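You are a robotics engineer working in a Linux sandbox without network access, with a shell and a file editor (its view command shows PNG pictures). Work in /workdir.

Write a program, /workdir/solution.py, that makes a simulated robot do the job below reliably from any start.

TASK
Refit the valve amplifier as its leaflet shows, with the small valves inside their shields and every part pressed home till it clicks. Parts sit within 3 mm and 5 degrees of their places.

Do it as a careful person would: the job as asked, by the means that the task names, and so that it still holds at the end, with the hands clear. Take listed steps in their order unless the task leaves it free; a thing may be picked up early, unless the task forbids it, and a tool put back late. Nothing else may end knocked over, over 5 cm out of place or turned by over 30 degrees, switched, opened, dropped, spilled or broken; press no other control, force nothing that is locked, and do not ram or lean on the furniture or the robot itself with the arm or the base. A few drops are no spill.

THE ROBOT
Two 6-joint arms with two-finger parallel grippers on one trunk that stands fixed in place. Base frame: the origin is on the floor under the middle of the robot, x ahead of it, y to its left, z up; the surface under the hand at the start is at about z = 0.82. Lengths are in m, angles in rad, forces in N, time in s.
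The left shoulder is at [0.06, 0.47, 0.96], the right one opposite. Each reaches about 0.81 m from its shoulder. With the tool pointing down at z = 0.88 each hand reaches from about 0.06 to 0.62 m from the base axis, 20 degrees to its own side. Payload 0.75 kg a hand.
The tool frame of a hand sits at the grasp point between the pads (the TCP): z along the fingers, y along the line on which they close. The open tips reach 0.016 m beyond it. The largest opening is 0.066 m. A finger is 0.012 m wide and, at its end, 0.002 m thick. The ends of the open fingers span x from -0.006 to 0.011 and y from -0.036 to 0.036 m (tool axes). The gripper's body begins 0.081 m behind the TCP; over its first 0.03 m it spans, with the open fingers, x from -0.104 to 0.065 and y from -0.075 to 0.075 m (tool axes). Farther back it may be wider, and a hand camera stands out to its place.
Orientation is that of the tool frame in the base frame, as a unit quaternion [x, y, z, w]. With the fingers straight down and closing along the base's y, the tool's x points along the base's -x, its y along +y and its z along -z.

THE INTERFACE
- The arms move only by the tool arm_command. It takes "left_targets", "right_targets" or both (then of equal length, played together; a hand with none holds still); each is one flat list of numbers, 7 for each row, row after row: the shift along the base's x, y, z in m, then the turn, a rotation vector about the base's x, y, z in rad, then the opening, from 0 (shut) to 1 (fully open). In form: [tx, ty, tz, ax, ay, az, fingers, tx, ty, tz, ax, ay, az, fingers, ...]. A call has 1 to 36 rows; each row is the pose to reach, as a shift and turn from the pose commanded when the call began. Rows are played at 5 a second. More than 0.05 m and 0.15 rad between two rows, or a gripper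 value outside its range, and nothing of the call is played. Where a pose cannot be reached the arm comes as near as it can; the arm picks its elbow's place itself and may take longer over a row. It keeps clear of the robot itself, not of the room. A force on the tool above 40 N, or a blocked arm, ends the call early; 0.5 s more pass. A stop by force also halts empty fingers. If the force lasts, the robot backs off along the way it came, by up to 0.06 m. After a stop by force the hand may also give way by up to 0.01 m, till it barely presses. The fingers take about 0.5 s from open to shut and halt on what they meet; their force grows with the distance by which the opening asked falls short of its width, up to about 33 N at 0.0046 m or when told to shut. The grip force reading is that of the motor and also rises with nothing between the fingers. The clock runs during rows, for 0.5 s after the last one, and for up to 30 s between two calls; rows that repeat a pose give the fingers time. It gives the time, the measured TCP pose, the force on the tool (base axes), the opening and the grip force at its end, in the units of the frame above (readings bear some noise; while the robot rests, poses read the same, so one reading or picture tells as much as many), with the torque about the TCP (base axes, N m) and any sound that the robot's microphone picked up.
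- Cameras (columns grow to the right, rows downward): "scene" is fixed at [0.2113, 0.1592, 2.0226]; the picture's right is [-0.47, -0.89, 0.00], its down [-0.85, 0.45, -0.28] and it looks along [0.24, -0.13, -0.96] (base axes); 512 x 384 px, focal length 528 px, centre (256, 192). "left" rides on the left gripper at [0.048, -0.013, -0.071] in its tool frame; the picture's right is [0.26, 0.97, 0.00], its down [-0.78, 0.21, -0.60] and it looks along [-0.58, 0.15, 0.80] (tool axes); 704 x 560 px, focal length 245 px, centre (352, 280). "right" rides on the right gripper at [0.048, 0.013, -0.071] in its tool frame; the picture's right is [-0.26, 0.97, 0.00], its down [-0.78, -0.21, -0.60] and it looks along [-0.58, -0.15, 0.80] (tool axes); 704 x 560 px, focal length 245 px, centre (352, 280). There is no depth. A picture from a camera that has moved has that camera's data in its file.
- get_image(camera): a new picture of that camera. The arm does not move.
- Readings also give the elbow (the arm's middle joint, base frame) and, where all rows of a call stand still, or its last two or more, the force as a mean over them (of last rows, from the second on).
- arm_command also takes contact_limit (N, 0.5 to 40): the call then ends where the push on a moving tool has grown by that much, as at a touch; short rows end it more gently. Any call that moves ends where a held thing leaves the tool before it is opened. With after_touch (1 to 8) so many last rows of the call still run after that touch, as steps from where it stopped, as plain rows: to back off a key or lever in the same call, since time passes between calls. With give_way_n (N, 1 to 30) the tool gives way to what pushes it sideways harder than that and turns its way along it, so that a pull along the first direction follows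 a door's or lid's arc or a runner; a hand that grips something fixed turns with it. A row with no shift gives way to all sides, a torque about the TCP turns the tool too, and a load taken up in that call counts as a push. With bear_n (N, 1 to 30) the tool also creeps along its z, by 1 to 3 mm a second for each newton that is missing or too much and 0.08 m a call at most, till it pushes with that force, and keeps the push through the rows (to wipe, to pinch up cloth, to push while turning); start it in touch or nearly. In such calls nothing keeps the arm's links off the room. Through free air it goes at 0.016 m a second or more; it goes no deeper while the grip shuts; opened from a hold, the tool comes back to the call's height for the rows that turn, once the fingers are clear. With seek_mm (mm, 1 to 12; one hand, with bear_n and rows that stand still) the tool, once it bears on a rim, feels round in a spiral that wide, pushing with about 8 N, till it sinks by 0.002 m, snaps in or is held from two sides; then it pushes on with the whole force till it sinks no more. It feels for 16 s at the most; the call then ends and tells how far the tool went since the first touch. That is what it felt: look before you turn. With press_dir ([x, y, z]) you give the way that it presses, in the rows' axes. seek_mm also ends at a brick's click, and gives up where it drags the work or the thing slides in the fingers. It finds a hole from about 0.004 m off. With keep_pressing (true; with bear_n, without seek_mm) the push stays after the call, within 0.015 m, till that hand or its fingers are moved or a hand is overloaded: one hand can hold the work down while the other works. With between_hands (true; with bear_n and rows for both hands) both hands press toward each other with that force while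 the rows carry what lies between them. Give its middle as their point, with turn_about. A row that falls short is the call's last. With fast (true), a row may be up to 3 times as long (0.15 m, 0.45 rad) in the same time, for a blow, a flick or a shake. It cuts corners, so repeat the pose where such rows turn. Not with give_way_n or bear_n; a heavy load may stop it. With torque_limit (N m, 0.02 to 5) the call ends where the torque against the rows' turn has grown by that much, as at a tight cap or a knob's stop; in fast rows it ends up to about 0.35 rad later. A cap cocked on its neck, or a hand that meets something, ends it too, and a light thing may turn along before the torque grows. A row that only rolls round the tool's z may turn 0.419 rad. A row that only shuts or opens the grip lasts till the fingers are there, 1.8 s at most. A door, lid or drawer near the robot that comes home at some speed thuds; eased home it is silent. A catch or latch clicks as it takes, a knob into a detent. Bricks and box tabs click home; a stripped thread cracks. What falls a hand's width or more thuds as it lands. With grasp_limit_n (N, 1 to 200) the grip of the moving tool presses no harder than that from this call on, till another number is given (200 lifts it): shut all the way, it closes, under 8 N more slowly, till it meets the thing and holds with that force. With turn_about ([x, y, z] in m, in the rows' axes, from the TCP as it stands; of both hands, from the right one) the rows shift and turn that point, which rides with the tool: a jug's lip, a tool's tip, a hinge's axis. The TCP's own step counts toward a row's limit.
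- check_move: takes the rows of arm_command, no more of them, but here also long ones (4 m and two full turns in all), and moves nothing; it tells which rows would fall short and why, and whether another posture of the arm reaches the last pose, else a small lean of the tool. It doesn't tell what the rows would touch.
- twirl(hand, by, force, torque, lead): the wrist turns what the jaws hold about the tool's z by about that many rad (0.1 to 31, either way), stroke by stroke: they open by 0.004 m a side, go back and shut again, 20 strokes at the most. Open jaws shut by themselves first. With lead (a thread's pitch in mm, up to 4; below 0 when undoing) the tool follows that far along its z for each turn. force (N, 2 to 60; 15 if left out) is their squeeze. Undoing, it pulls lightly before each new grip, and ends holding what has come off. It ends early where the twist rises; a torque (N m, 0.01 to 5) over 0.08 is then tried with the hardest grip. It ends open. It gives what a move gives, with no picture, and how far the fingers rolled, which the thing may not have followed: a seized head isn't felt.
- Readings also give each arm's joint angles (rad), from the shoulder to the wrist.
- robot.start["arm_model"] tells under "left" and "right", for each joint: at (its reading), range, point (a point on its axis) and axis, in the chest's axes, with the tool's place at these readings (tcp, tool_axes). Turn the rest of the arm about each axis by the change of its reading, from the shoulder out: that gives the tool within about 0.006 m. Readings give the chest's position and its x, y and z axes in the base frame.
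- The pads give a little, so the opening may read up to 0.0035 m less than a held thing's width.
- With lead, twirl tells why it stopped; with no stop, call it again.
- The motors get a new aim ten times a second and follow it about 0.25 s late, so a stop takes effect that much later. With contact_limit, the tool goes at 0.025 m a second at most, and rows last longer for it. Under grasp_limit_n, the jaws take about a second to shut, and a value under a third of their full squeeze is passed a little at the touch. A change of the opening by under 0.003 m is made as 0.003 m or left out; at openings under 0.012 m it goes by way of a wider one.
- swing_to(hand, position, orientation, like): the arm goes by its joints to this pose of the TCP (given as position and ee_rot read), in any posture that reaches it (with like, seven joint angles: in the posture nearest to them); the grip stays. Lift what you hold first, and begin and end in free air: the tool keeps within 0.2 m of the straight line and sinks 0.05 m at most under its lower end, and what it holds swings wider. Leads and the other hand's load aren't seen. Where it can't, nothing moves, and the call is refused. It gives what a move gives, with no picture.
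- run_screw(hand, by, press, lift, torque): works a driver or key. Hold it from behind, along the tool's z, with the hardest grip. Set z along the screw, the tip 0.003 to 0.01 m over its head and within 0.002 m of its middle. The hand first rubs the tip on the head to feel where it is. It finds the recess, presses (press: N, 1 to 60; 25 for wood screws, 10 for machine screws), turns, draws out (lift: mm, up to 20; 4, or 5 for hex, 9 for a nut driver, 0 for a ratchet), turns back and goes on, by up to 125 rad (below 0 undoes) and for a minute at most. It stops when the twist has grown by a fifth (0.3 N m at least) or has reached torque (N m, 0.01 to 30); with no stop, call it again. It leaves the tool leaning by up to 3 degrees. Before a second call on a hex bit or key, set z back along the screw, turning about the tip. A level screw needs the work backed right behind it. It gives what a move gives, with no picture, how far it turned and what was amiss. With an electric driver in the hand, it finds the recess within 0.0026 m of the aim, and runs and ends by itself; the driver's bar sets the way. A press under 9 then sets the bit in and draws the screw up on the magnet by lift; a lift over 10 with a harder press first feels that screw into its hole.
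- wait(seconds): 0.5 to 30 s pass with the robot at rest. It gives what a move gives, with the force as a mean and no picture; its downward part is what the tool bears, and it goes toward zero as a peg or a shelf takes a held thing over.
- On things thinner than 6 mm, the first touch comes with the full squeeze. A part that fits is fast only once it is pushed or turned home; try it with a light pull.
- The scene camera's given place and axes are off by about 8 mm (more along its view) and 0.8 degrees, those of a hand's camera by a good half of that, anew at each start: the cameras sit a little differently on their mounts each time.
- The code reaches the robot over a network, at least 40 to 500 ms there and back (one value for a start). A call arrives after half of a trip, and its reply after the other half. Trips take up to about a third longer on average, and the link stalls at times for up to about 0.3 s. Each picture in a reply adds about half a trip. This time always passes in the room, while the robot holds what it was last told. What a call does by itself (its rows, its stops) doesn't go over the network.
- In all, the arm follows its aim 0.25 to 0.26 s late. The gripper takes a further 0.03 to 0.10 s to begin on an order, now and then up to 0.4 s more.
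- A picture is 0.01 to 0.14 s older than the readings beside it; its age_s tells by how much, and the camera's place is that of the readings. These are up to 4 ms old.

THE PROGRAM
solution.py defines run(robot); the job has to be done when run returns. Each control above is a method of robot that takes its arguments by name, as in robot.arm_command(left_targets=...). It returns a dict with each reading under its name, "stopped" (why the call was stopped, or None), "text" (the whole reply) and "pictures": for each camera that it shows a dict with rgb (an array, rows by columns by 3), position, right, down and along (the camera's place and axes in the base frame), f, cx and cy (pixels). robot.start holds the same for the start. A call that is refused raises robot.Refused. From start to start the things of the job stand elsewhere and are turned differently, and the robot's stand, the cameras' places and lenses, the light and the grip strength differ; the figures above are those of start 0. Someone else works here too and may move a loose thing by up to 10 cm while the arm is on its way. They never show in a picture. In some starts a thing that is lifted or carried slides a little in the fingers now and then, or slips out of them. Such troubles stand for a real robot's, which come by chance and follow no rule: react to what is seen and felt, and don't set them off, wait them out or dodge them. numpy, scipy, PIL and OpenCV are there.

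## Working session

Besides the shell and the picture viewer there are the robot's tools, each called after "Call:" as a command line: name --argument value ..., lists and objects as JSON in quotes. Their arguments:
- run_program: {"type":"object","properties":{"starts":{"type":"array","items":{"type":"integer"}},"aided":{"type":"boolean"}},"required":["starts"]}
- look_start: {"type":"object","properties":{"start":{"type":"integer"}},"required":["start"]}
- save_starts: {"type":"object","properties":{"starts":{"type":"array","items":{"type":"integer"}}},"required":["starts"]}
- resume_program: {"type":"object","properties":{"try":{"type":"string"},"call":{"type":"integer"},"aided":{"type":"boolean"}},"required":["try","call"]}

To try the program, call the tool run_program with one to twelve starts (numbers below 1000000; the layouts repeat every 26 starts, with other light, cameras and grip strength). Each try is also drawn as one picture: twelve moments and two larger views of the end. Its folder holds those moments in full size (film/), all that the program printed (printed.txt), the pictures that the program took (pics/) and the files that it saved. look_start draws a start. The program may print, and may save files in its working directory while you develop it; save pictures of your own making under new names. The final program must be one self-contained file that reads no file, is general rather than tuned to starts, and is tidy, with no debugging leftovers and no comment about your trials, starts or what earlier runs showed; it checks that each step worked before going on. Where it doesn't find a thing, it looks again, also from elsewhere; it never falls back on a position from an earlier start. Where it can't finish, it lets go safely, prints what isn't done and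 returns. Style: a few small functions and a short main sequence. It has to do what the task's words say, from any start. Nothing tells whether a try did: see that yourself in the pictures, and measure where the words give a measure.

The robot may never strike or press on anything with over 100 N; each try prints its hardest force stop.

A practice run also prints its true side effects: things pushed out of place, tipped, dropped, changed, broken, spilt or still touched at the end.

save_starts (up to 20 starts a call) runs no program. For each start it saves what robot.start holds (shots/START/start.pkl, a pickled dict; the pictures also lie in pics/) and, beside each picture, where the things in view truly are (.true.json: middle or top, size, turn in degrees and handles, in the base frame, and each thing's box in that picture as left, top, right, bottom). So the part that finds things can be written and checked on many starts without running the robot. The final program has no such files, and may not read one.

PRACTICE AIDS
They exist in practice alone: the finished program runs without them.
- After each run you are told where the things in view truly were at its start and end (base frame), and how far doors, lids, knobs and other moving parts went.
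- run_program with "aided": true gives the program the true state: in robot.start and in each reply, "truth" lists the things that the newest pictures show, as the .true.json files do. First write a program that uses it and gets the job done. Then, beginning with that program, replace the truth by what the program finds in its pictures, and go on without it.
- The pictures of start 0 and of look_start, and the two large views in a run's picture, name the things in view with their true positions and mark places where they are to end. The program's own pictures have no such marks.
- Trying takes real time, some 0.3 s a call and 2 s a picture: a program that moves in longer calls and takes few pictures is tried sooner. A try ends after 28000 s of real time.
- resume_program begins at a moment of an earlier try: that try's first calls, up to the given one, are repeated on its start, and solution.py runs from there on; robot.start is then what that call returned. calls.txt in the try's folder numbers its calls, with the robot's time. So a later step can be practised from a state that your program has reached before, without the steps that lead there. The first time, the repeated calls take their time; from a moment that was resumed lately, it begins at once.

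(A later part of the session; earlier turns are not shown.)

```bash
cd /workdir; cat src/f_sight.py src/g_find.py
```

```text
# ---------------------------------------------------------------- what a picture says

# Brightness, warmth and redness beside the wood's: their means, their spreads, and the share that looks like background.
MATERIALS = {
    "chrome": (-0.6, -0.35, 0.11, 0.65, 0.17, 0.07, 0.2), "getter": (-0.95, -0.41, 0.13, 0.7, 0.16, 0.05, 0.18),
    "steel": (0.15, -0.41, 0.14, 0.55, 0.11, 0.04, 0.1), "lid": (0.35, -0.35, 0.15, 0.3, 0.1, 0.04, 0.1),
    "mirror": (-0.44, -0.12, 0.04, 0.38, 0.17, 0.06, 0.4), "hollow": (-1.1, -0.54, 0.12, 0.7, 0.2, 0.07, 0.05),
    "glass": (-0.5, -0.32, 0.08, 0.38, 0.13, 0.04, 0.3), "anode": (-0.78, -0.38, 0.08, 0.33, 0.13, 0.04, 0.06),
    "black": (-1.7, -0.35, 0.06, 0.45, 0.22, 0.1, 0.06), "red": (-1.45, 0.44, 0.58, 0.45, 0.2, 0.22, 0.05),
    "ruby": (-1.0, 0.77, 1.36, 0.45, 0.38, 0.5, 0.05), "blue": (-1.0, -1.1, 0.32, 0.5, 0.35, 0.08, 0.05),
    "cream": (0.28, -0.18, 0.03, 0.36, 0.07, 0.04, 0.4), "brown": (-1.28, 0.04, 0.33, 0.42, 0.2, 0.13, 0.05),
    "brass": (-0.5, 0.48, -0.35, 0.65, 0.18, 0.13, 0.15)}
CODES = {material: code for code, material in enumerate(MATERIALS)}
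WOOD = [(0, 0.03, -0.01, 0.18, 0.06, 0.025), (-0.3, -0.04, 0.02, 0.55, 0.08, 0.035)]
WOOD_COLOUR, SHADE = np.float32([4.93, 1.49, -0.16]), (-1.0, -0.22, 0.06, 0.45, 0.1, 0.04)
PAINTS = [(-0.7, -0.56, 0.09, 0.55, 0.17, 0.08), (0.3, -0.29, 0.13, 0.28, 0.09, 0.03), (-0.9, -0.4, 0, 0.7, 0.3, 0.2)]
SIGHT_ANGLES = np.linspace(0.01, np.pi - 0.01, 46)


def likelihood(colours, material):
    mean, spread = np.array(material[:6], np.float32).reshape(2, 3)
    gaps = (colours - mean) / spread
    return (1 + dot(gaps, gaps) / 6) ** -4.5 / spread.prod()


def block_depth(camera, rays, pose, block):
    """How far along the view each ray enters a block."""
    turn, bounds = rot_z(pose[2]), MM * np.array([block[:2], block[2:4], (-9, block[4])])
    start = (camera.place - [pose[0], pose[1], TABLE]) @ turn
    along = np.moveaxis(rays @ turn, -1, 0) + 1e-9
    crossings = [(bounds[k, :, None, None] - start[k]) / along[k] for k in range(3)]
    enters, leaves = np.max([c.min(0) for c in crossings], 0), np.min([c.max(0) for c in crossings], 0)
    return np.where((enters < leaves) & (enters > 0), enters, np.inf)


class View(Camera):
    """A calibrated picture with the evidence in it."""

    def __init__(self, camera, mask):
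        super().__init__(camera.place, camera.axes, camera.focal, camera.rgb)
        self.mask = mask
        self.find_edges()

    def shows(self, points):
        return self.sample(self.mask, points[None])[0] > 0

    def logarithm(self):
        return np.log(cv2.GaussianBlur(self.rgb.astype(np.float32), (0, 0), 0.8) + 8)

    def find_edges(self):
        """The edges' strength times the cosine and sine of twice their normal's angle."""
        dx, dy = (cv2.Sobel(self.logarithm(), -1, *order, scale=1 / 8) for order in ((1, 0), (0, 1)))
        doubled = np.stack([dot(dx, dx) - dot(dy, dy), 2 * dot(dx, dy)], -1)
        strength = np.sqrt(norm(doubled)) + 1e-6
        crest = (strength / cv2.dilate(strength, np.ones((3, 3)))) ** 3
        edges = doubled * (self.mask * crest / strength / (strength + 0.06))[..., None]
        self.edges = [(127 * cv2.GaussianBlur(edges, (0, 0), blur)).astype(np.int8) for blur in (0.6, 2.0)]

    def colours(self, bench):
        """Sets how far off the solid things are. Gives each pixel's colour, whether it ought to show wood,
        and whether that lies in the chassis's shade."""
        size = self.rgb.shape[1::-1]
        rays = self.ray(np.stack(np.meshgrid(*[np.arange(1.5, n, 4) for n in size]), -1))
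        table = (self.place[2] - TABLE) / np.maximum(-rays[..., 2], 1e-3)
        wood = np.min([table] + [block_depth(self, rays, pose, BOARD_BLOCK) for pose in bench.boards.values()], 0)
        fixed = np.min([block_depth(self, rays, *fixture) for fixture in bench.fixtures()], 0)
        self.depth = np.minimum(wood, fixed).astype(np.float32)
        x, y = (self.place[k] + rays[..., k] * wood - bench.room[k] for k in range(2))
        wooden = cv2.erode(np.uint8((wood < fixed) & (wood < 0.7) & (abs(x + 0.11) < 0.29)), np.ones((2, 2)))
        wooden, shaded = (cv2.resize(np.uint8(mask), size, interpolation=cv2.INTER_NEAREST) > 0
                          for mask in (wooden, (abs(x) < 0.11) & (abs(y) < 0.18)))
        colours = self.logarithm() @ np.float32([[0.33, 1.07, 1], [0.34, 0.07, -2], [0.33, -0.93, 1]])
        sample = colours[wooden & (self.mask > 0)]
        return colours - (np.median(sample, 0) if len(sample) > 2000 else WOOD_COLOUR), wooden, shaded

    def study(self, bench):
        """Sets how much likelier each material is at each pixel than the background."""
        colours, wooden, shaded = (image[::2, ::2] for image in self.colours(bench))
        background = np.mean([likelihood(colours, wood) for wood in WOOD], 0) + 0.5 * shaded * likelihood(colours, SHADE)
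        background += ~wooden * np.mean([likelihood(colours, paint) for paint in PAINTS], 0)
        self.odds = np.zeros((len(MATERIALS),) + wooden.shape, np.int8)
        for code, material in enumerate(MATERIALS.values()):
            odds = material[6] + (1 - material[6]) * (likelihood(colours, material) + 0.3) / (background + 0.3)
            telling = wooden & (self.rgb[::2, ::2, 0] < 250) | (abs(material[2]) > 0.2)
            self.odds[code] = 127 * np.tanh(np.log(np.where(telling, odds, np.minimum(odds, 1.5))) / 2.5)

    def without(self, parts, skins=()):
        """The same view with these things explained: they hide what is behind them and support nothing else."""
        view = copy.copy(self)
        view.depth, covered = self.depth.copy(), np.zeros(self.odds.shape[1:], np.uint8)
        for skin in [part.skin(4 * MM) for part in parts] + list(skins):
            depths = (skin - self.place) @ self.axes[:, 2]
            if depths.min() > 0.01:
                cv2.fillConvexPoly(covered, cv2.convexHull(np.int32(self.pixel(skin) / 2)), 1)
                for third in np.array_split(np.arange(len(skin)), 3):
                    outline = cv2.convexHull(np.int32(self.pixel(skin[max(third[0] - 12, 0):third[-1] + 12]) / 4))
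                    view.depth = np.minimum(view.depth, cv2.fillConvexPoly(view.depth.copy(), outline, depths[third].mean()))
        view.odds = np.where(covered, np.clip(self.odds, -60, 20), self.odds)
        return view

    def locate(self, points):
        """The points' pixels, their rows and columns, and whether nothing hides them."""
        v = (points - self.place.astype(np.float32)) @ self.axes.astype(np.float32)
        pixels = v[..., :2] / np.maximum(v[..., 2:], 1e-3) * np.float32(self.focal) + self.middle.astype(np.float32)
        columns, rows = (np.clip(pixels[..., k] + 0.5, 0, self.mask.shape[1 - k] - 1).astype(int) for k in range(2))
        return pixels, rows, columns, (self.mask[rows, columns] > 0) & (v[..., 2] < self.depth[rows >> 2, columns >> 2] + 0.003)

    def edge_along(self, rows, columns, directions, coarse):
        """Up to 1 where an edge runs in the given direction, down to -1 where one runs across it."""
        (dx, dy), (cosine, sine) = np.moveaxis(directions, -1, 0), np.moveaxis(self.edges[coarse][rows, columns], -1, 0)
        return (cosine * (dy * dy - dx * dx) - sine * (2 * dx * dy)) / (127 * (dx * dx + dy * dy) + 1e-6)


def look(arm):
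    return View(arm.look(), hand_mask(arm.eye, arm.width + MM))


@functools.cache
def appearance(kind, count=96):
    """For each angle between its axis and the line of sight: points on its faces with their materials and area,
    and points on its contours with their directions and length. The eye is in the x-z plane."""
    heights = np.arange(0, kind.length, 0.2 * MM)
    opaque = np.max([np.interp(heights, (a[0], b[0]), (a[1], b[1]), 0, 0)
                     for a, b, material in kind.pieces if material != "glass"], 0)
    around = np.linspace(0, 2 * np.pi, 48, endpoint=False)
    faces, rims, sides = [], [], []
    for a, b, material in kind.pieces:
        count_along, (dh, dr) = int(norm(b - a) / (1.5 * MM)) + 1, unit(b - a)
        piece = norm(b - a) / count_along
        for h, r in a + (b - a) * (np.arange(count_along)[:, None] + 0.5) / count_along:
            faces += [(*(r * out + h * UP), *(dh * out - dr * UP), piece * r * around[1], CODES[material])
                      for out in level(around)]
            sides += [(h, r, dh, dr, piece)] * int(dh > 0.05)
        rims += [(*(a[1] * out + a[0] * UP), *np.cross(UP, out), a[1] * around[1]) for out in level(around)]
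    faces, rims, (h, r, dh, dr, piece) = np.array(faces), np.array(rims), np.tile(np.array(sides).T, 2)

    def sampled(rows, weights, eye):
        ray = rows[:, None, :3] + unit(eye - rows[:, None, :3]) * MM * np.array([1.5, 3, 5, 8, 12, 17, 24, 33, 45, 60])[:, None]
        hidden = np.any(norm(ray[..., :2]) < np.interp(ray[..., 2], heights, opaque, 0, 0) - 0.3 * MM, 1)
        total = np.cumsum(weights * ~hidden)
        return rows[np.searchsorted(total, (np.arange(count) + 0.5) / count * total[-1])], total[-1]

    table = []
    for angle in SIGHT_ANGLES:
        eye = 0.16 * np.array([np.sin(angle), 0, np.cos(angle)]) + kind.length / 2 * UP
        cosine = (r + dr * (eye[2] - h) / dh) / eye[0]
        out = level(np.arccos(np.clip(cosine, -1, 1)) * np.repeat([1, -1], len(h) // 2))
        lines = np.vstack([rims, np.c_[r[:, None] * out + h[:, None] * UP, dr[:, None] * out + dh[:, None] * UP,
                                       piece * (abs(cosine) < 1)]])
        face, area = sampled(faces, faces[:, 6] * dot(faces[:, 3:6], unit(eye - faces[:, :3])).clip(0), eye)
        line, length = sampled(lines, lines[:, 6] * norm(np.cross(lines[:, 3:6], unit(eye - lines[:, :3]))), eye)
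        ray, shiny = unit(face[:, :3] - eye), np.isin(face[:, 7], [CODES["steel"], CODES["chrome"]])
        reflected = (ray - 2 * dot(ray, face[:, 3:6])[:, None] * face[:, 3:6]) * shiny[:, None]
        table.append((np.vstack([face[:, :3], line[:, :3], line[:, :3] + MM * line[:, 3:6]]), reflected, face[:, 7], area, length))
    points, reflected, materials, area, length = map(np.array, zip(*table))
    return points.astype(np.float32), reflected.astype(np.float32), materials.astype(int), area / MM ** 2, length / MM


def evidence(view, kind, middles, axes, coarse=False):
    """For poses of a part: the support from colours and from edges in one view, and the most that each could be."""
    points, reflected, materials, area, length = appearance(kind)
    sight = view.place - middles
    which = np.rint(np.arccos(dot(unit(sight), axes).clip(-1, 1)) / np.pi * (len(SIGHT_ANGLES) - 1)).astype(int)
    across = unit(np.cross(axes, sight))
    frames = np.stack([np.cross(across, axes), across, axes], 1).astype(np.float32)
    feet = (middles - axes * kind.length / 2).astype(np.float32)
    pixels, rows, columns, seen = view.locate(feet[:, None] + points[which] @ frames)
    face, line, ahead = (slice(k * materials.shape[1], (k + 1) * materials.shape[1]) for k in range(3))
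    materials = np.where((reflected[which] @ frames[..., 2:])[..., 0] < 0, CODES["mirror"], materials[which])
    colour = view.odds[materials, rows[:, face] >> 1, columns[:, face] >> 1] * seen[:, face]
    edge = view.edge_along(rows[:, line], columns[:, line], pixels[:, ahead] - pixels[:, line], coarse) * seen[:, line]
    weight = np.minimum(0.18 / norm(sight), 1.2) ** 2
    return weight * np.array([area[which] * colour.mean(1) / 127, length[which] * edge.mean(1),
                              area[which] * seen[:, face].mean(1), length[which] * seen[:, line].mean(1)])


# ---------------------------------------------------------------- finding the boards and the parts

def in_batches(score, poses):
    return np.concatenate([score(poses[first:first + 1500]) for first in range(0, len(poses), 1500)])


def climb(score, starts, spread, rounds, tries=48):
    """Improves each of several starts by trying ever closer round the best of the last tries."""
    rng, middles = np.random.default_rng(0), np.array(starts, float)
    spreads = np.broadcast_to(spread, middles.shape)
    for _ in range(rounds):
        trials = middles[:, None] + spreads[:, None] * rng.normal(size=(len(middles), tries, middles.shape[1]))
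        scores = in_batches(score, trials.reshape(-1, middles.shape[1])).reshape(-1, tries)
        best = np.take_along_axis(trials, np.argsort(-scores)[:, :tries // 6, None], 1)
        spreads = 0.35 * spreads + 0.65 * np.sqrt(np.mean((best - middles[:, None]) ** 2, 1))
        middles = best.mean(1)
    return middles


def best_apart(poses, scores, count, scale):
    """The best poses, leaving out those near a better one."""
    chosen, scores = [], scores.copy()
    while len(chosen) < count and np.isfinite(scores.max()):
        chosen.append(poses[np.argmax(scores)])
        scores[norm((poses - chosen[-1]) / scale) < 1] = -np.inf
    return np.array(chosen)


def top_view(views, bench, corner, size):
    """Brightness and yellowness at the boards' height, as the median of the views."""
    grid, layers = level_grid(corner, (size, size), BOARD), []
    for view in views:
        colours = view.sample(view.colours(bench)[0].astype(np.float32), grid)
        layers.append(np.ma.masked_array(colours, np.dstack([~view.locate(grid)[3]] * 3)))
    brightness, warmth, redness = np.moveaxis(np.ma.median(np.ma.stack(layers), 0).filled(np.nan), -1, 0)
    return cv2.GaussianBlur(brightness, (0, 0), 0.8), cv2.GaussianBlur(warmth - 0.22 * brightness - 2 * redness, (0, 0), 1.5)


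def find_board(views, bench, holes, middle):
    """The pose of a board near this place: its top is brighter and yellower than its surroundings and its holes."""
    corner = middle - 0.2
    brightness, yellowness = top_view(views, bench, corner, 400)
    normals = np.repeat(level(np.arange(4) * np.pi / 2), [14, 10, 14, 10], 0)
    shares = np.concatenate([np.linspace(-0.94, 0.94, n) for n in (14, 10, 14, 10)])
    rim = (normals + shares[:, None] * np.cross(UP, normals)) * MM * (BOARD_BLOCK[1], BOARD_BLOCK[3], 0)
    beside = (holes[:, None] + 0.02 * level(np.arange(0.8, 6, 1.57))).reshape(-1, 3)

    def step(image, high, low, poses, scale):
        cells = (placed(np.vstack([high, low]), poses * [1, 1, 0], rot_z(poses[:, 2]))[..., :2] - corner) / MM
        values = cv2.remap(image, *cells.T[::-1].astype(np.float32), cv2.INTER_LINEAR, borderValue=np.nan)
        return np.nansum(np.tanh((values[:len(high)] - values[len(high):]) / scale), 0)

    def score(gap, tint):
        return lambda poses: (step(brightness, rim - gap * normals, rim + gap * normals, poses, 0.15)
                              + step(brightness, beside, np.repeat(holes, 4, 0), poses, 0.5)
                              + tint * step(yellowness, rim - 2 * gap * normals, rim + 2 * gap * normals, poses, 0.1))

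    shifts = np.arange(-0.125, 0.126, 0.005)
    poses = np.r_[middle, 0] + np.array(combinations(shifts, shifts, np.arange(-0.8, 0.8, 0.05))).T
    poses = best_apart(poses, in_batches(score(4 * MM, 0.5), poses), 12, [0.012, 0.012, 0.12])
    poses = climb(score(2 * MM, 0.5), poses, [0.003, 0.003, 0.03], 6)
    return climb(score(MM, 0), poses[[np.argmax(score(2 * MM, 0.5)(poses))]], [0.002, 0.002, 0.01], 6, 120)[0]


def likeness(views, kind, poses, coarse=False):
    """How well the views bear out poses (middle and axis) of a part: from 0.3 on it is plainly there."""
    sums = np.zeros((4, len(poses)))
    for view in views:
        inside = np.all(abs(view.pixel(poses[:, :3]) - view.middle) < view.middle + 30, 1)
        inside &= norm(poses[:, :3] - view.place) < 0.5
        if inside.any():
            sums[:, inside] += evidence(view, kind, poses[inside, :3], unit(poses[inside, 3:]), coarse)
    colour, edge, area, length = sums
    area_once, length_once = (np.mean(values) for values in appearance(kind)[3:])
    share = 0.6 if coarse else 0.35
    return share * colour / (area + area_once) + (1 - share) * 1.8 * edge / (length + length_once)


def fit(views, kind, poses, spreads):
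    """The best of these poses after improving each, and its likeness."""
    rough, fine = (functools.partial(likeness, views, kind, coarse=coarse) for coarse in (True, False))
    poses = climb(fine, climb(rough, poses, spreads, 3), 0.5 * np.asarray(spreads), 5)
    scores = fine(poses)
    return poses[np.argmax(scores)], scores.max()


def part_at(kind, pose):
    return Part(kind, pose[:3] - unit(pose[3:]) * kind.length / 2, unit(pose[3:]))


def fits_in(kind, ground, poses):
    """Whether the part's core is clear of other things at these poses."""
    core = (kind.skin(12 * MM) - kind.length / 2 * UP) * 0.65
    points = placed(core, poses[:, :3], frame_along(unit(poses[:, 3:])))
    return np.all(points[..., 2] > ground.height(points) - 3 * MM, 1)


def resting_poses(views, kind, ground, places):
    """The likelier of the ways in which a part could stand or lie at these places."""
    marks = [(CODES[material], (a[0] + b[0]) / 2, norm(b - a)) for a, b, material in kind.pieces
             if max(a[1], b[1]) > 0.004 and material not in ("chrome", "glass")]
    codes, heights, sizes = map(np.array, zip(*marks))
    surface, half, poses = ground.height(places), kind.length / 2, []
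    lying, in_board = level(np.arange(16) * np.pi / 8), (abs(surface - BOARD) < MM) & (kind.rack > 0)
    # The middle's height, the height and the place along the axis of a telling spot, the axes, and where.
    ways = [(half, 2 * half - 0.004, 0, [UP, -UP][:1 + kind.flat_top], surface < DECK + MM),
            (kind.radius, kind.radius, np.average(heights, weights=sizes) - half, lying, surface < DECK + MM),
            (half - kind.rack, 2 * half - kind.rack - 0.004, 0, [UP], in_board)]
    for height, spot_height, along, axes, free in ways:
        spots, odds, count = np.c_[places, surface + spot_height][free], 0, 0.5
        for view in views:
            _, rows, columns, seen = view.locate(spots)
            seen = seen * np.minimum(0.18 / norm(spots - view.place), 1) ** 2
            odds, count = odds + seen * view.odds[codes[:, None], rows >> 1, columns >> 1].max(0), count + seen
        best = spots[np.argsort(-odds / count)[:300 if len(axes) > 2 else 1000]] + (height - spot_height) * UP
        poses += [np.c_[best - along * axis, np.tile(axis, (len(best), 1))] for axis in axes]
    return np.vstack(poses)


def settle_pose(views, kind, ground, poses, hints):
    """The best fit near these poses and its likeness; standing or lying unless it plainly leans."""
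    poses = np.vstack([poses, poses[abs(poses[:, 5]) < 0.5] * [1, 1, 1, -1, -1, -1]])
    pose, score = fit(views, kind, poses, [0.003, 0.003, 0, 0, 0, 0] + (abs(poses[:, 5:]) < 0.5) * [0, 0, 0, 0.15, 0.15, 0])
    tipped = [np.r_[pose[:3] + 0.003 * UP, rot(0.6 * level(head)) @ unit(pose[3:])] for head in np.arange(0, 6, 1.05)]
    leaning, leaning_score = fit(views, kind, np.vstack([pose, *tipped, *hints]), [0.004] * 3 + [0.2] * 3)
    if leaning_score > score + 0.07 and fits_in(kind, ground, leaning[None])[0]:
        pose, score = leaning, leaning_score
    return part_at(kind, pose), score


def search(views, kind, ground, places, hints=()):
    """The likeliest part of a kind at any of these places, and its likeness."""
    poses = resting_poses(views, kind, ground, places)
    poses = poses[fits_in(kind, ground, poses)]
    if not len(poses):
        return Part(kind, [*places[0], TABLE], UP), 0
    scores = in_batches(functools.partial(likeness, views, kind, coarse=True), poses)
    starts = [best_apart(poses[group], scores[group], 8, [0.016, 0.016, 0.005, 3, 3, 1])
              for group in (poses[:, 5] == 0, poses[:, 5] != 0) if group.any()]
    return settle_pose(views, kind, ground, np.vstack(starts), hints)


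def find_parts(views, bench, kinds, places, least):
    """Adds a part to the bench for each of these kinds that the views show, the plainest first."""
    kinds, guesses = list(kinds), {}
    views = [view.without(bench.parts) for view in views]
    while kinds:
        ground = bench.relief()
        guesses = {kind: guesses.get(kind) or search(views, kind, ground, places) for kind in dict.fromkeys(kinds)}
        part, score = max(guesses.values(), key=lambda g: (g[1] > least) + g[1] * (g[0].kind.length * g[0].kind.radius) ** 0.3)
        if score < least:
            break
        bench.parts.append(part)
        kinds.remove(part.kind)
        views = [view.without([part]) for view in views]
        guesses = {kind: guess for kind, guess in guesses.items() if norm(guess[0].middle - part.middle) > 0.06}
    return guesses


def places_round(middle, radius):
    steps = np.arange(-radius, radius + MM, 0.003 if radius < 0.04 else 0.005)
    return middle[:2] + np.array(combinations(steps, steps)).T


def track_chassis(views, bench, spread):
    """The chassis's pose near where it was, by its sockets, spindles and seated parts, and their mean likeness."""
    marks = bench.landmarks()

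    def score(poses, coarse=False):
        middles = placed(np.array([middle for _, middle in marks]), poses * [1, 1, 0], rot_z(poses[:, 2]))
        return np.mean([likeness(views, kind, np.c_[middles[:, k], np.tile(UP, (len(poses), 1))], coarse)
                        for k, (kind, _) in enumerate(marks)], 0)

    rough, poses = functools.partial(score, coarse=True), bench.chassis[None]
    if spread > 0.01:
        shifts = np.arange(-spread, spread, 0.007)
        poses = poses + np.array(combinations(shifts, shifts, np.arange(-0.3, 0.31, 0.075))).T
        poses = best_apart(poses, in_batches(rough, poses), 10, [0.01, 0.01, 0.1])
    poses = climb(score, climb(rough, poses, [0.003, 0.003, 0.02], 4), [0.001, 0.001, 0.008], 5)
    return poses[np.argmax(score(poses))], score(poses).max()


def fit_held(views, held, place, axes):
    """How a part truly sits in a hand, and its likeness. It can slide and tip between the pads, hardly across them."""
    def score(slips, coarse=False):
        middles = place + (held.middle + slips[:, :3]) @ axes.T
        turned = dot(rot_y(slips[:, 3]), held.axis + slips[:, 4:] * [0, 1, 0]) @ axes.T
        unlikely = 0.012 * np.log1p(norm(slips[:, [0, 2, 3]] / [0.002, 0.002, 0.05]) ** 2)
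        unlikely += 0.01 * norm(slips[:, [1, 4]] / [0.0015, 0.02]) ** 2
        return likeness(views, held.kind, np.c_[middles, turned], coarse) - unlikely

    along, turn = combinations([-0.008, 0, 0.008], [-0.25, 0, 0.25])
    slips, spreads = np.c_[along[:, None] * held.axis, turn, 0 * turn], np.array([0.003, 0.0007, 0.003, 0.08, 0.01])
    slips = np.vstack([0 * spreads, climb(functools.partial(score, coarse=True), slips, spreads, 4)])
    slips = climb(score, slips, 0.45 * spreads, 6)
    slip = slips[np.argmax(score(slips))]
    return part_at(held.kind, np.r_[held.middle + slip[:3], rot_y(slip[3]) @ held.axis]), score(slips).max()
```

```bash
cd /workdir; cat src/h_plan.py; cat harness.py; cat build.py
```

```text
# ---------------------------------------------------------------- planning how to hold a part

PAD_MIDDLE = np.array([2.5 * MM, 0, 0])
GAPS = ((4.5 * MM, 0), (2.5 * MM, 1.5))  # between an open finger and the part, each with its cost
SPINS = np.radians(np.arange(0, 360, 10))
BY_THE_TIPS = 14.5 * MM  # the depth of a grip for tight places
MOVE_COST = 3


def width_across(held):
    """How wide a part is between the jaws."""
    return held.kind.length if abs(held.axis[1]) > 0.7 else 2 * held.kind.radius


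@functools.cache
def grips(kind):
    """The ways to hold a kind of part, each as its pose in the tool's frame."""
    ways = [(rot_y(angle) @ UP, height) for angle in SPINS for height in kind.holds]
    ways += [(np.array([0.0, side, 0]), kind.length / 2) for side in (1, -1) if kind.length < 2 * kind.radius]
    return [Part(kind, PAD_MIDDLE + depth * UP - height * axis, axis) for depth in (kind.depth, BY_THE_TIPS)
            for axis, height in ways]


def tool_poses(helds, target, spins):
    """The tool's places and axes that bring each held part to the target, for each spin about its axis."""
    frames = frame_along(np.array([held.axis for held in helds]))
    axes = (frame_along(target.axis) @ rot_z(spins)) @ np.swapaxes(frames, 1, 2)[:, None]
    return target.foot - dot(axes, np.array([held.foot for held in helds])[:, None, None]), axes


def pose_near(arm, held, target, q):
    """The joint angles that bring a held part to the target, turning the tool least from where it is at q."""
    axes = arm.forward(q)[1]
    axes = rot(np.cross(axes @ held.axis, target.axis)) @ axes
    return arm.inverse(target.foot - axes @ held.foot, axes)


def crowding(room):
    return np.interp(room / MM, [0, 1, 2, 4, 7, 12], [9, 6, 3.5, 1.4, 0.4, 0], np.inf)


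def finger_cost(relief, places, axes, openings):
    """Fingertips may come close to what is under them, but want room to their sides."""
    points = np.concatenate([placed(FINGER * [1, side, 1], places + side * openings[:, None] / 2 * axes[..., 1], axes)
                             for side in (1, -1)], 1)
    over = (points[..., 2] - relief.height(points)).min(1)
    return crowding(relief.clearance(points + 5 * MM * UP).min(1)) + np.interp(over / MM, [0.5, 3], [1, 0], np.inf)


def hand_cost(arm, relief, places, axes, openings, lift):
    """For tool poses: the joint angles, the best of the openings, and how awkward each is."""
    q = arm.inverse(places, axes)
    ok = abs(arm.inverse(places + lift, axes) - q).max(1) < 0.7
    cost, opening, (_, _, elbow, twist, wrist, roll) = np.full(len(q), np.inf), np.zeros(len(q)), q[ok].T
    places, axes = places[ok], axes[ok]
    finger = np.array([finger_cost(relief, places, axes, width[ok]) + extra for width, extra in openings])
    opening[ok] = np.choose(finger.argmin(0), [width[ok] for width, _ in openings])
    cost[ok] = (finger.min(0) + np.interp(elbow, [0.45, 0.9], [1.5, 0]) + 0.15 * (abs(twist) + abs(roll))
                + np.interp(wrist, [0.2, 0.55, 1.7, 2.1], [1.2, 0, 0, 1]) + 1 + axes[:, 2, 2])
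    free = np.isfinite(cost[ok])
    cost[np.isfinite(cost)] += crowding(relief.clearance(placed(BODY * [1, arm.side, 1], places[free], axes[free])).min(1) - 5 * MM)
    return q, opening, cost


class Holds:
    """For each way to hold a part at a pose: the arm's best joint angles, the opening, and the cost."""

    def __init__(self, arm, relief, helds, target, lift):
        places, axes = tool_poses(helds, target, SPINS)
        widths = np.repeat([width_across(held) for held in helds], len(SPINS))
        rated = hand_cost(arm, relief, places.reshape(-1, 3), axes.reshape(-1, 3, 3),
                          [(widths + 2 * gap, extra) for gap, extra in GAPS], lift * UP)
        best = rated[2].reshape(len(helds), -1).argmin(1) + len(SPINS) * np.arange(len(helds))
        self.q, self.opening, self.cost = (values[best] for values in rated)


def lift_from(part):
    """How far a part has to go straight up to be free."""
    if part.axis[2] > 0.9 and part.foot[2] > DECK:
        return part.kind.travel + 0.012
    return part.kind.rack * (part.axis[2] > 0.9) + 0.012


def stopovers(bench, relief, kind):
    """Poses on the free table in front, where a part can be set down to be taken anew."""
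    poses = []
    for y in (0, 0.17, -0.17):
        spots = np.array(combinations(bench.room[0] - np.array([0.19, 0.22, 0.26]), y + np.array([0, 0.04, -0.04]), [0])).T
        around = spots[:, None] + np.vstack([radius * level(SPINS) for radius in (0, 0.025, 0.05)])
        for spot in spots[relief.height(around, -1).max(1) < TABLE + MM][:1]:
            poses.append(Part(kind, spot + TABLE * UP, UP))
            poses += [Part(kind, spot + (TABLE + kind.radius) * UP - kind.length / 2 * axis, axis)
                      for axis in level(np.arange(8) * np.pi / 4)]
    return poses


def plan_move(arms, bench, part, goal):
    """The cheapest way to bring a part to its goal: the cost, and the arm, grip and pose of its first leg."""
    relief, helds = bench.relief(without=[part]), grips(part.kind)

    def costs(pose):
        weak = np.repeat([0, np.inf if pose is goal else 1.5], len(helds) // 2)
        return np.concatenate([Holds(arm, relief, helds, pose, lift_from(pose)).cost + weak for arm in arms])

    poses, table = [goal], [costs(goal)]
    start = costs(part)
    if np.isfinite(start.min()) and (start + table[0]).min() > start.min() + table[0].min() + MOVE_COST:
        poses += stopovers(bench, relief, part.kind)
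        table += [costs(pose) for pose in poses[1:]]
    table = np.array(table)
    legs = (table[:, None] + table).min(2) + MOVE_COST
    to_go = np.r_[0, legs[1:, 0]]
    for _ in range(2):
        to_go = np.minimum(to_go, (legs + to_go).min(1))
    total = start + table + to_go[:, None] + MOVE_COST
    pose, choice = np.unravel_index(np.argmin(total), total.shape)
    return total.min(), arms[choice // len(helds)], helds[choice % len(helds)], poses[pose]


def grip_cost(arms, relief, part):
    helds = grips(part.kind)
    weak = np.repeat([0, 3], len(helds) // 2)
    return min(np.min(Holds(arm, relief, helds, part, lift_from(part)).cost + weak) for arm in arms)


def pushing_poses(arm, part, way):
    """Poses of the shut hand just behind a part, for pushing it this way."""
    head, lean, roll, rise = combinations(np.arange(-1.2, 1.3, 0.4), np.arange(0, 1.1, 0.15), SPINS[::3], [-0.4, 0.1, 0.5])
    axes = tool_axes(heading(part.middle - arm.shoulder) + head, lean) @ rot_z(roll)
    near = np.isfinite(arm.inverse(part.middle - 0.02 * (way + axes[..., 2]), axes)[:, 0])
    axes, rise, skin = axes[near], rise[near], part.skin(2 * MM)
    tips = np.vstack(fingers(0)) @ np.swapaxes(axes, 1, 2)
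    half_height = np.ptp(skin[:, 2]) / 2
    places = part.middle + (np.minimum(rise * half_height, 0.008) - tips[..., 2].min(1))[:, None] * UP
    places -= (axes[..., 2] * 0.012 + axes @ PAD_MIDDLE) * [1, 1, 0]
    band = skin[abs((skin - part.middle) @ np.cross(UP, way)) < 0.008]
    levels = np.linspace(band[:, 2].min(), band[:, 2].max(), 12)
    back = np.interp(tips[..., 2] + places[:, 2:], levels, [(band[band[:, 2] >= z] @ way).min() for z in levels], right=9)
    return places - (((tips + places[:, None]) @ way - back).max(1) + 3 * MM)[:, None] * way, axes, 3 * np.maximum(rise, 0)


def plan_push(arms, bench, part):
    """The cheapest push that brings a part to where it can be gripped: cost, arm, first pose and shift."""
    relief, best = bench.relief(without=[part]), (np.inf, None, None, None)
    core = part.middle + (part.skin(3 * MM) - part.middle) * 0.85
    for way in level(heading(part.axis) + np.arange(12) * np.pi / 6):
        swept = core + np.arange(0.005, 0.126, 0.005)[:, None, None] * way
        free = 0.005 * np.sum(np.cumprod(np.all(swept[..., 2] > relief.height(swept), 1)))
        lengths = [length for length in (0.025, 0.045, 0.07, 0.095, 0.12) if length <= free]
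        for arm in arms if lengths else ():
            places, axes, cost = pushing_poses(arm, part, way)
            shut, gone = [(np.zeros(len(places)), 0)], 0
            q, _, worst = hand_cost(arm, relief, places, axes, shut, 0.02 * UP)
            for length in lengths:
                for gone in np.arange(gone + 0.012, length + 0.004, 0.012):
                    alive = worst + cost < best[0]
                    worst[alive] = np.maximum(worst[alive], hand_cost(
                        arm, relief, places[alive] + gone * way, axes[alive], [(shut[0][0][alive], 0)], -gone * way)[2])
                total = np.min(worst + cost, initial=np.inf) + 15 * length
                if total < best[0]:
                    total += grip_cost(arms, relief, Part(part.kind, part.foot + length * way, part.axis))
                if total < best[0]:
                    best = (total, arm, q[np.argmin(worst + cost)], (length + 3 * MM) * way)
    return best
import os
os.environ['OPENBLAS_NUM_THREADS']='1'
import pickle,time,json,glob,numpy as np,cv2
cv2.setNumThreads(1)
np.set_printoptions(precision=2,suppress=True,linewidth=170)
class Logged:
    """wraps the robot and writes each call to log.pkl"""
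    def __init__(s,robot): s._r=robot;s.start=robot.start;s.Refused=robot.Refused;s.f=open('log.pkl','wb');s.n=0;s.np=0;s.truth=robot.start.get('truth');s.state=None
    def note(s,kind,**k): pickle.dump(dict(kind=kind,n=s.n,np=s.np,**k),s.f);s.f.flush()
    def __getattr__(s,name):
        def call(**k):
            s.n+=1;r=getattr(s._r,name)(**k);d={a:b for a,b in r.items() if a!='pictures'}
            if 'clock' in r: s.state={a:b for a,b in d.items() if a not in('truth','text')}
            if r.get('pictures'): s.np+=1;d['pic']={a:b for a,b in r['pictures'][k['camera']].items() if a!='rgb'};d['state']=s.state
            if r.get('truth'): s.truth=r['truth']
            s.note(name,args=k,r=d);return r
        return call
def read(run):
    L=[];f=open(f'/workdir/runs/{run}/log.pkl','rb')
    try:
        while 1:L.append(pickle.load(f))
    except (EOFError,pickle.UnpicklingError): pass
    F=[x for x in sorted(glob.glob(f'/workdir/runs/{run}/pics/*.png'),key=lambda x:int(x.split('/')[-1].split('_')[0])) if '/000_' not in x]
    G=[e for e in L if e['kind']=='get_image']
    if len(F)>len(G) and not F[0].split('/')[-1].startswith('00'): F=F[len(F)-len(G):]
    for e,x in zip(G,F): e['file']=x
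    return L
def rgb(e): return np.ascontiguousarray(cv2.imread(e['file'])[:,:,::-1])
def things(start):
    T={}
    for c in ['scene','left','right']:
        for t in json.load(open(f'/workdir/shots/{start%26}/pics/000_{c}.true.json'))['things']:
            if 'size' in t: T[(t['name'],tuple(t['centre']))]=t
    return list(T.values())
def which_start(): return int(os.getcwd().split('start')[-1].split('_')[0])
class Fake: pass
def calib(run,L):
    R=pickle.load(open('/workdir/v/recal.pkl','rb')) if os.path.exists('/workdir/v/recal.pkl') else {}
    return R.get(run) or [e for e in L if e['kind']=='cal'][-1]
def views(run):
    """calibrated cameras of a run"""
    import core
    L=read(run);cal=calib(run,L);out=[]
    for i,e in enumerate(L):
        if e['kind']!='get_image' or 'file' not in e: continue
        h=e['args']['camera'];P=dict(e['r']['pic'],rgb=rgb(e));cam=core.Camera.of(P);r=Fake();r.start=e['r']['state'];arms={}
        for n in('left','right'):
            a=arms[n]=core.Arm(r,n);a.offsets,a.mount=cal['cal'][n]
        raw=cam
        if h!='scene': a=arms[h];cam=a.true_camera(cam,a.joints-a.offsets,a.offsets,a.mount)
        tag=L[i+1]['tag'] if i+1<len(L) and L[i+1]['kind']=='tag' else None
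        out.append(dict(cam=cam,raw=raw,h=h,arms=arms,tag=tag,file=e['file'],n=e['n'],c=cal['c']))
    return out
def to_mine(p,c,cy):
    import core
    return core.on_chassis(c,np.array(p)-[.58,cy,0])
CY={2:.095,3:-.105,9:-.055,12:-.055,13:-.105,14:-.105,17:-.105,19:.045,22:-.105,23:-.055,25:-.105}
def cy(st): return CY.get(st%26,-.005)
def aim_view(cam,p,half,size=300,up=(0,0,1)):
    """virtual camera looking at p, covering +-half metres"""
    import core
    z=core.unit(p-cam.place);x=core.unit(np.cross(z,up));y=np.cross(z,x);g=np.linspace(-half,half,size)
    return cam.sample(cam.rgb,p+g[None,:,None]*x+g[:,None,None]*y)[:,:,::-1].copy()
def myviews(run):
    import core
    V=views(run);st=int(run.split('start')[1]);import pickle
    for v in V:
        if v['h']=='scene': continue
        a=v['arms'][v['h']];p,A=a.pose;c=v['cam']
        eye=core.Camera(A.T@(c.place-p),A.T@c.axes,c.focal,c.rgb);v['eye']=eye
        v['view']=core.View(c,core.hand_mask(eye,a.width+.001))
    return V
import glob,sys
def source(upto='z'):
    return ''.join(open(f).read() for f in sorted(glob.glob('/workdir/src/*.py')) if f.split('/')[-1][0]<=upto)
if __name__=='__main__':
    open('/workdir/core.py','w').write(source())
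```

```bash
cd /workdir; cat src/c_calib.py; ls runs/016_start16/pics | tail -12; cat mont.py
```

```text
# ---------------------------------------------------------------- the chassis, which also calibrates the arms

# The ceramic sockets in the chassis's frame: x, y, outer and inner radius.
RINGS = MM * np.array([[45.3, 25.3, 15.5, 10.3], [45.3, -41.0, 15.5, 10.3], [-9.2, -21.0, 15.5, 10.3],
                       [-9.2, -90.8, 15.5, 10.3], [-9.2, 108.0, 10.6, 7.0], [-9.2, 48.5, 10.6, 7.0],
                       [-58.8, 108.0, 10.6, 7.0]])


def on_chassis(chassis, points):
    """Points of the chassis's frame in the base frame; chassis is its x, y and turn."""
    return np.asarray(points) @ rot_z(chassis[2]).T + [chassis[0], chassis[1], 0]


def ring_tops(chassis):
    return on_chassis(chassis, np.c_[RINGS[:, :2], np.full(len(RINGS), RING_TOP)])


def ring_candidates(camera, middle, span):
    """Bright rings in a square of the sockets' plane: place (as x + iy), whether large, and likeness."""
    corner, size = np.asarray(middle[:2]) - span / 2, int(span / MM)
    red = camera.sample(camera.rgb[..., 0].astype(np.float32), level_grid(corner, (size, size), RING_TOP))
    red += 8 * (np.indices(red.shape).sum(0) % 2).astype(np.float32)
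    found = []
    for large, (outer, inner) in enumerate(RINGS[[-1, 0], 2:] / MM):
        n = int(outer + 3)
        r = np.hypot(*np.mgrid[-n:n + 1, -n:n + 1])
        pattern = np.where(r < inner, 0, np.where(r < outer, 1, 0.4)).astype(np.float32)
        match = cv2.matchTemplate(red, cv2.GaussianBlur(pattern, (0, 0), 1.2), cv2.TM_CCOEFF_NORMED)
        for i, j in np.argwhere((match == maximum_filter(match, 11)) & (match > 0.45)):
            found.append((complex(*(corner + (np.array([i, j]) + n) * MM)), large, match[i, j]))
    return sorted(found, key=lambda f: -f[2])[:30]


def match_rings(camera, middle, span=0.44):
    """Which sockets are seen, and roughly at which pixels; None if their pattern is not there."""
    found = ring_candidates(camera, middle, span)
    if len(found) < 5:
        return None
    places, large, likeness = map(np.array, zip(*found))
    model, same = RINGS[:, 0] + 1j * RINGS[:, 1], large == (RINGS[:, 2:3] > 0.012)
    best, match = 0, None
    for a, b in itertools.combinations(range(len(RINGS)), 2):
        for i, j in itertools.product(np.flatnonzero(same[a]), np.flatnonzero(same[b])):
            scale = (places[i] - places[j]) / (model[a] - model[b])
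            if abs(scale - 1) > 0.35:
                continue
            gaps = abs((places[i] + scale * (model - model[a]))[:, None] - places) + ~same
            nearest, gaps = gaps.argmin(1), gaps.min(1)
            score = likeness[nearest] @ np.clip(1 - (gaps / 0.012) ** 2, 0, 1)
            if score > best:
                best, match = score, (gaps < 0.012, places[nearest])
    if match is None or match[0].sum() < 5:
        return None
    seen, places = match
    return seen, camera.pixel(np.c_[places.real, places.imag, np.full(len(places), RING_TOP)])


def find_edges(image, pixels, normals, reach):
    """Along each normal: how far off the steepest fall of the image lies, and how steep it is."""
    steps = np.arange(-reach - 1, reach + 1.01, 0.25)
    at = pixels[:, None] + normals[:, None] * steps[:, None]
    values = map_coordinates(image, [at[..., 1], at[..., 0]], order=1, cval=np.nan)
    fall = np.nan_to_num(values[:, :-8] - values[:, 8:])
    peak, height = fall.argmax(1), fall.max(1)
    weight = np.clip(fall - 0.7 * height[:, None], 0, None) * (abs(np.arange(fall.shape[1]) - peak[:, None]) < 8)
    inside = (peak > 0) & (peak < fall.shape[1] - 1)
    return weight @ steps[4:-4] / (weight.sum(1) + 1e-9), height * inside


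def ring_pixel(camera, red, top, radii):
    """The exact pixel of a socket's middle from its two rims, or None."""
    angles = np.linspace(0, 2 * np.pi, 24, endpoint=False)
    out = np.c_[np.cos(angles), np.sin(angles), 0 * angles]
    rim, away = top + np.vstack([out * radii[0], out * radii[1]]), np.vstack([out, -out])
    pixels = camera.pixel(rim)
    normals = unit(camera.pixel(rim + 1e-4 * np.cross(away, UP)) - pixels)[:, ::-1] * [1, -1]
    normals *= np.sign(np.sum((camera.pixel(rim + 1e-4 * away) - pixels) * normals, 1))[:, None]
    design = np.c_[normals, np.repeat(np.eye(2), len(out), 0)]
    fit = np.zeros(4)
    for reach in (3, 2):
        offset, height = find_edges(red, pixels + fit[:2], normals, reach)
        offset += normals @ fit[:2]
        weight = 1.0 * (height > 12)
        for _ in range(4):
            fit = np.linalg.solve(design.T * weight @ design + 1e-3 * np.eye(4), design.T * weight @ offset)
            weight = (height > 12) / (1 + ((design @ fit - offset) / 0.5) ** 2)
    return camera.pixel(top) + fit[:2] if weight.mean() > 0.62 else None


def sight_rings(camera, chassis, which):
    """Pairs of a socket's number and its pixel, for a camera whose pose is about right."""
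    red = cv2.GaussianBlur(camera.rgb[..., 0].astype(np.float32), (0, 0), 0.7)
    pixels = [(k, ring_pixel(camera, red, ring_tops(chassis)[k], RINGS[k, 2:])) for k in which]
    return [(k, pixel) for k, pixel in pixels if pixel is not None]


def search_rings(camera, chassis):
    """The same for a camera whose pose is some degrees and centimetres off."""
    match = match_rings(camera, chassis)
    if match is None:
        return []
    seen, pixels = match

    def misfit(d):
        gaps = camera.moved(d[:3], d[3:]).pixel(ring_tops(chassis)[seen]) - pixels[seen]
        return np.r_[gaps.ravel(), 15 * d[:3], 50 * d[3:]]

    d = least_squares(misfit, np.zeros(6), loss="soft_l1").x
    return sight_rings(camera.moved(d[:3], d[3:]), chassis, np.flatnonzero(seen))


def fit_calibration(arms, chassis, sightings):
    """Sets the arms' joint offsets and camera mounts from the sightings, and gives the chassis's pose."""
    spread = np.tile([0.03] * 6 + [0.005] * 3 + [0.005] * 3, len(arms))

    def misfit(x):
        tops, gaps = ring_tops(x[:3]), [x[3:] / spread * 0.5, x[2:3] * 10]
        for arm, camera, readings, rings in sightings:
            own = x[3:].reshape(-1, 12)[arms.index(arm)]
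            which, pixels = map(np.array, zip(*rings))
            gap = arm.true_camera(camera, readings, own[:6], own[6:]).pixel(tops[which]) - pixels
            gaps.append((gap - 0.7 * gap.mean(0)).ravel() * 2)
        return np.concatenate(gaps)

    x = np.concatenate([chassis] + [np.r_[arm.offsets, arm.mount] for arm in arms])
    x = least_squares(misfit, least_squares(misfit, x, x_scale=0.01).x, loss="soft_l1", x_scale=0.01).x
    for arm, own in zip(arms, x[3:].reshape(-1, 12)):
        arm.aim = arm.aim + own[:6] - arm.offsets
        arm.offsets, arm.mount = own[:6], own[6:]
    return x[:3], misfit(x)


def gaze(arm, place, target, rise=0.2, roll=0.0):
    """Joint angles that hold the tool at a place with the target in the clear part of its picture."""
    d = np.asarray(target) - place
    lean = np.arctan2(norm(d[..., :2]), -d[..., 2]) - rise
    return arm.inverse(np.asarray(place, float), tool_axes(heading(d), lean) @ rot_z(roll))


def calibration_view(arm, chassis, reach, aside, height, rise, roll):
    """The joint angles for one of the views, drawn in where it is out of reach; None if that does not help."""
    middle = on_chassis(chassis, [0, 0, RING_TOP])
    way = level(heading(middle - arm.shoulder) + aside * arm.side)
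    for less in (0, 0.02, 0.04, 0.07, 0.1):
        q = gaze(arm, arm.shoulder * [1, 1, 0] + (reach - less) * way + height * UP, middle, rise, roll * arm.side)
        if np.isfinite(q[0]):
            return q


# Reach, angle aside and height of the tool, and its rise and roll: postures that tell the offsets apart.
CALIBRATION_VIEWS = [(0.53, -0.23, 1.05, 0.5, -0.42), (0.56, -0.23, 1.09, -0.08, -0.44),
                     (0.57, 0.0, 1.04, -0.06, -0.45), (0.55, -0.26, 1.08, 0.06, 0.58),
                     (0.59, -0.04, 1.02, -0.09, 0.49), (0.49, 0.08, 1.08, -0.08, 0.55),
                     (0.55, 0.29, 1.08, 0.15, 0.48), (0.53, 0.2, 1.04, 0.3, -0.2)]


def calibrate(arms, chassis):
    """Calibrates both arms on the empty sockets. Gives the chassis's pose, and whether all pictures agree with it."""
    shots = []
    for arm in arms:
        for q in (calibration_view(arm, chassis, *view) for view in CALIBRATION_VIEWS):
            if q is not None:
                arm.move(arm.between(arm.joints, q))
                shots.append((arm, arm.picture(), arm.joints - arm.offsets))
        arm.move(arm.between(arm.joints, arm.rest))
    rings = [search_rings(camera, chassis) for _, camera, _ in shots]
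    for least in (2, 4, 5):
        sightings = [(*shot, seen) for shot, seen in zip(shots, rings) if len(seen) >= 4]
        if min(sum(sighting[0] is arm for sighting in sightings) for arm in arms) < least:
            return chassis, False
        chassis, misfit = fit_calibration(arms, chassis, sightings)
        rings = [sight_rings(arm.true_camera(camera, readings, arm.offsets, arm.mount), chassis, range(len(RINGS)))
                 for arm, camera, readings in shots]
    return chassis, np.median(abs(misfit)) < 0.5


def cameras_on_bench(robot, arms):
    """The scene's picture, then pictures of the bench's middle from the hands."""
    yield Camera.of(robot.get_image(camera="scene")["pictures"]["scene"])
    for y, arm in itertools.product((0.1, 0.2, 0), arms):
        q = gaze(arm, [0.4, -y * arm.side, 1.12], [0.58, 0, DECK])
        if np.isfinite(q[0]):
            arm.move(arm.between(arm.joints, q))
            camera = arm.picture()
            arm.move(arm.between(arm.joints, arm.rest))
            yield camera


def find_chassis(robot, arms):
    """The chassis's pose, with the arms calibrated on the way."""
    for arm in arms:
        arm.sync()
        arm.move(arm.between(arm.joints, arm.rest))
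    for camera in cameras_on_bench(robot, arms):
        match = match_rings(camera, (0.55, 0.0), 0.7)
        if match is not None:
            seen, pixels = match
            rough = np.r_[np.median((camera.on_plane(pixels, RING_TOP)[:, :2] - RINGS[:, :2])[seen], 0), 0]
            chassis, sound = calibrate(arms, rough)
            if sound:
                return chassis
    raise Trouble("the chassis was not found")
101_left.json
101_left.png
104_left.json
104_left.png
115_left.json
115_left.png
117_right.json
117_right.png
123_left.json
123_left.png
126_right.json
126_right.png
import sys,cv2,numpy as np
def mont(ims,cols,out):
    h=max(i.shape[0] for i in ims);w=max(i.shape[1] for i in ims)
    rows=(len(ims)+cols-1)//cols
    M=np.zeros((rows*h,cols*w,3),np.uint8)
    for k,i in enumerate(ims):
        M[k//cols*h:k//cols*h+i.shape[0],k%cols*w:k%cols*w+i.shape[1]]=i
    cv2.imwrite(out,M)
if __name__=='__main__':
    mont([cv2.imread(f) for f in sys.argv[3:]],int(sys.argv[2]),sys.argv[1])
```

```bash
cd /workdir; python mont.py v/a.png 2 runs/016_start16/pics/{115_left,117_right,123_left,126_right}.png
```

```text
(no output)
```

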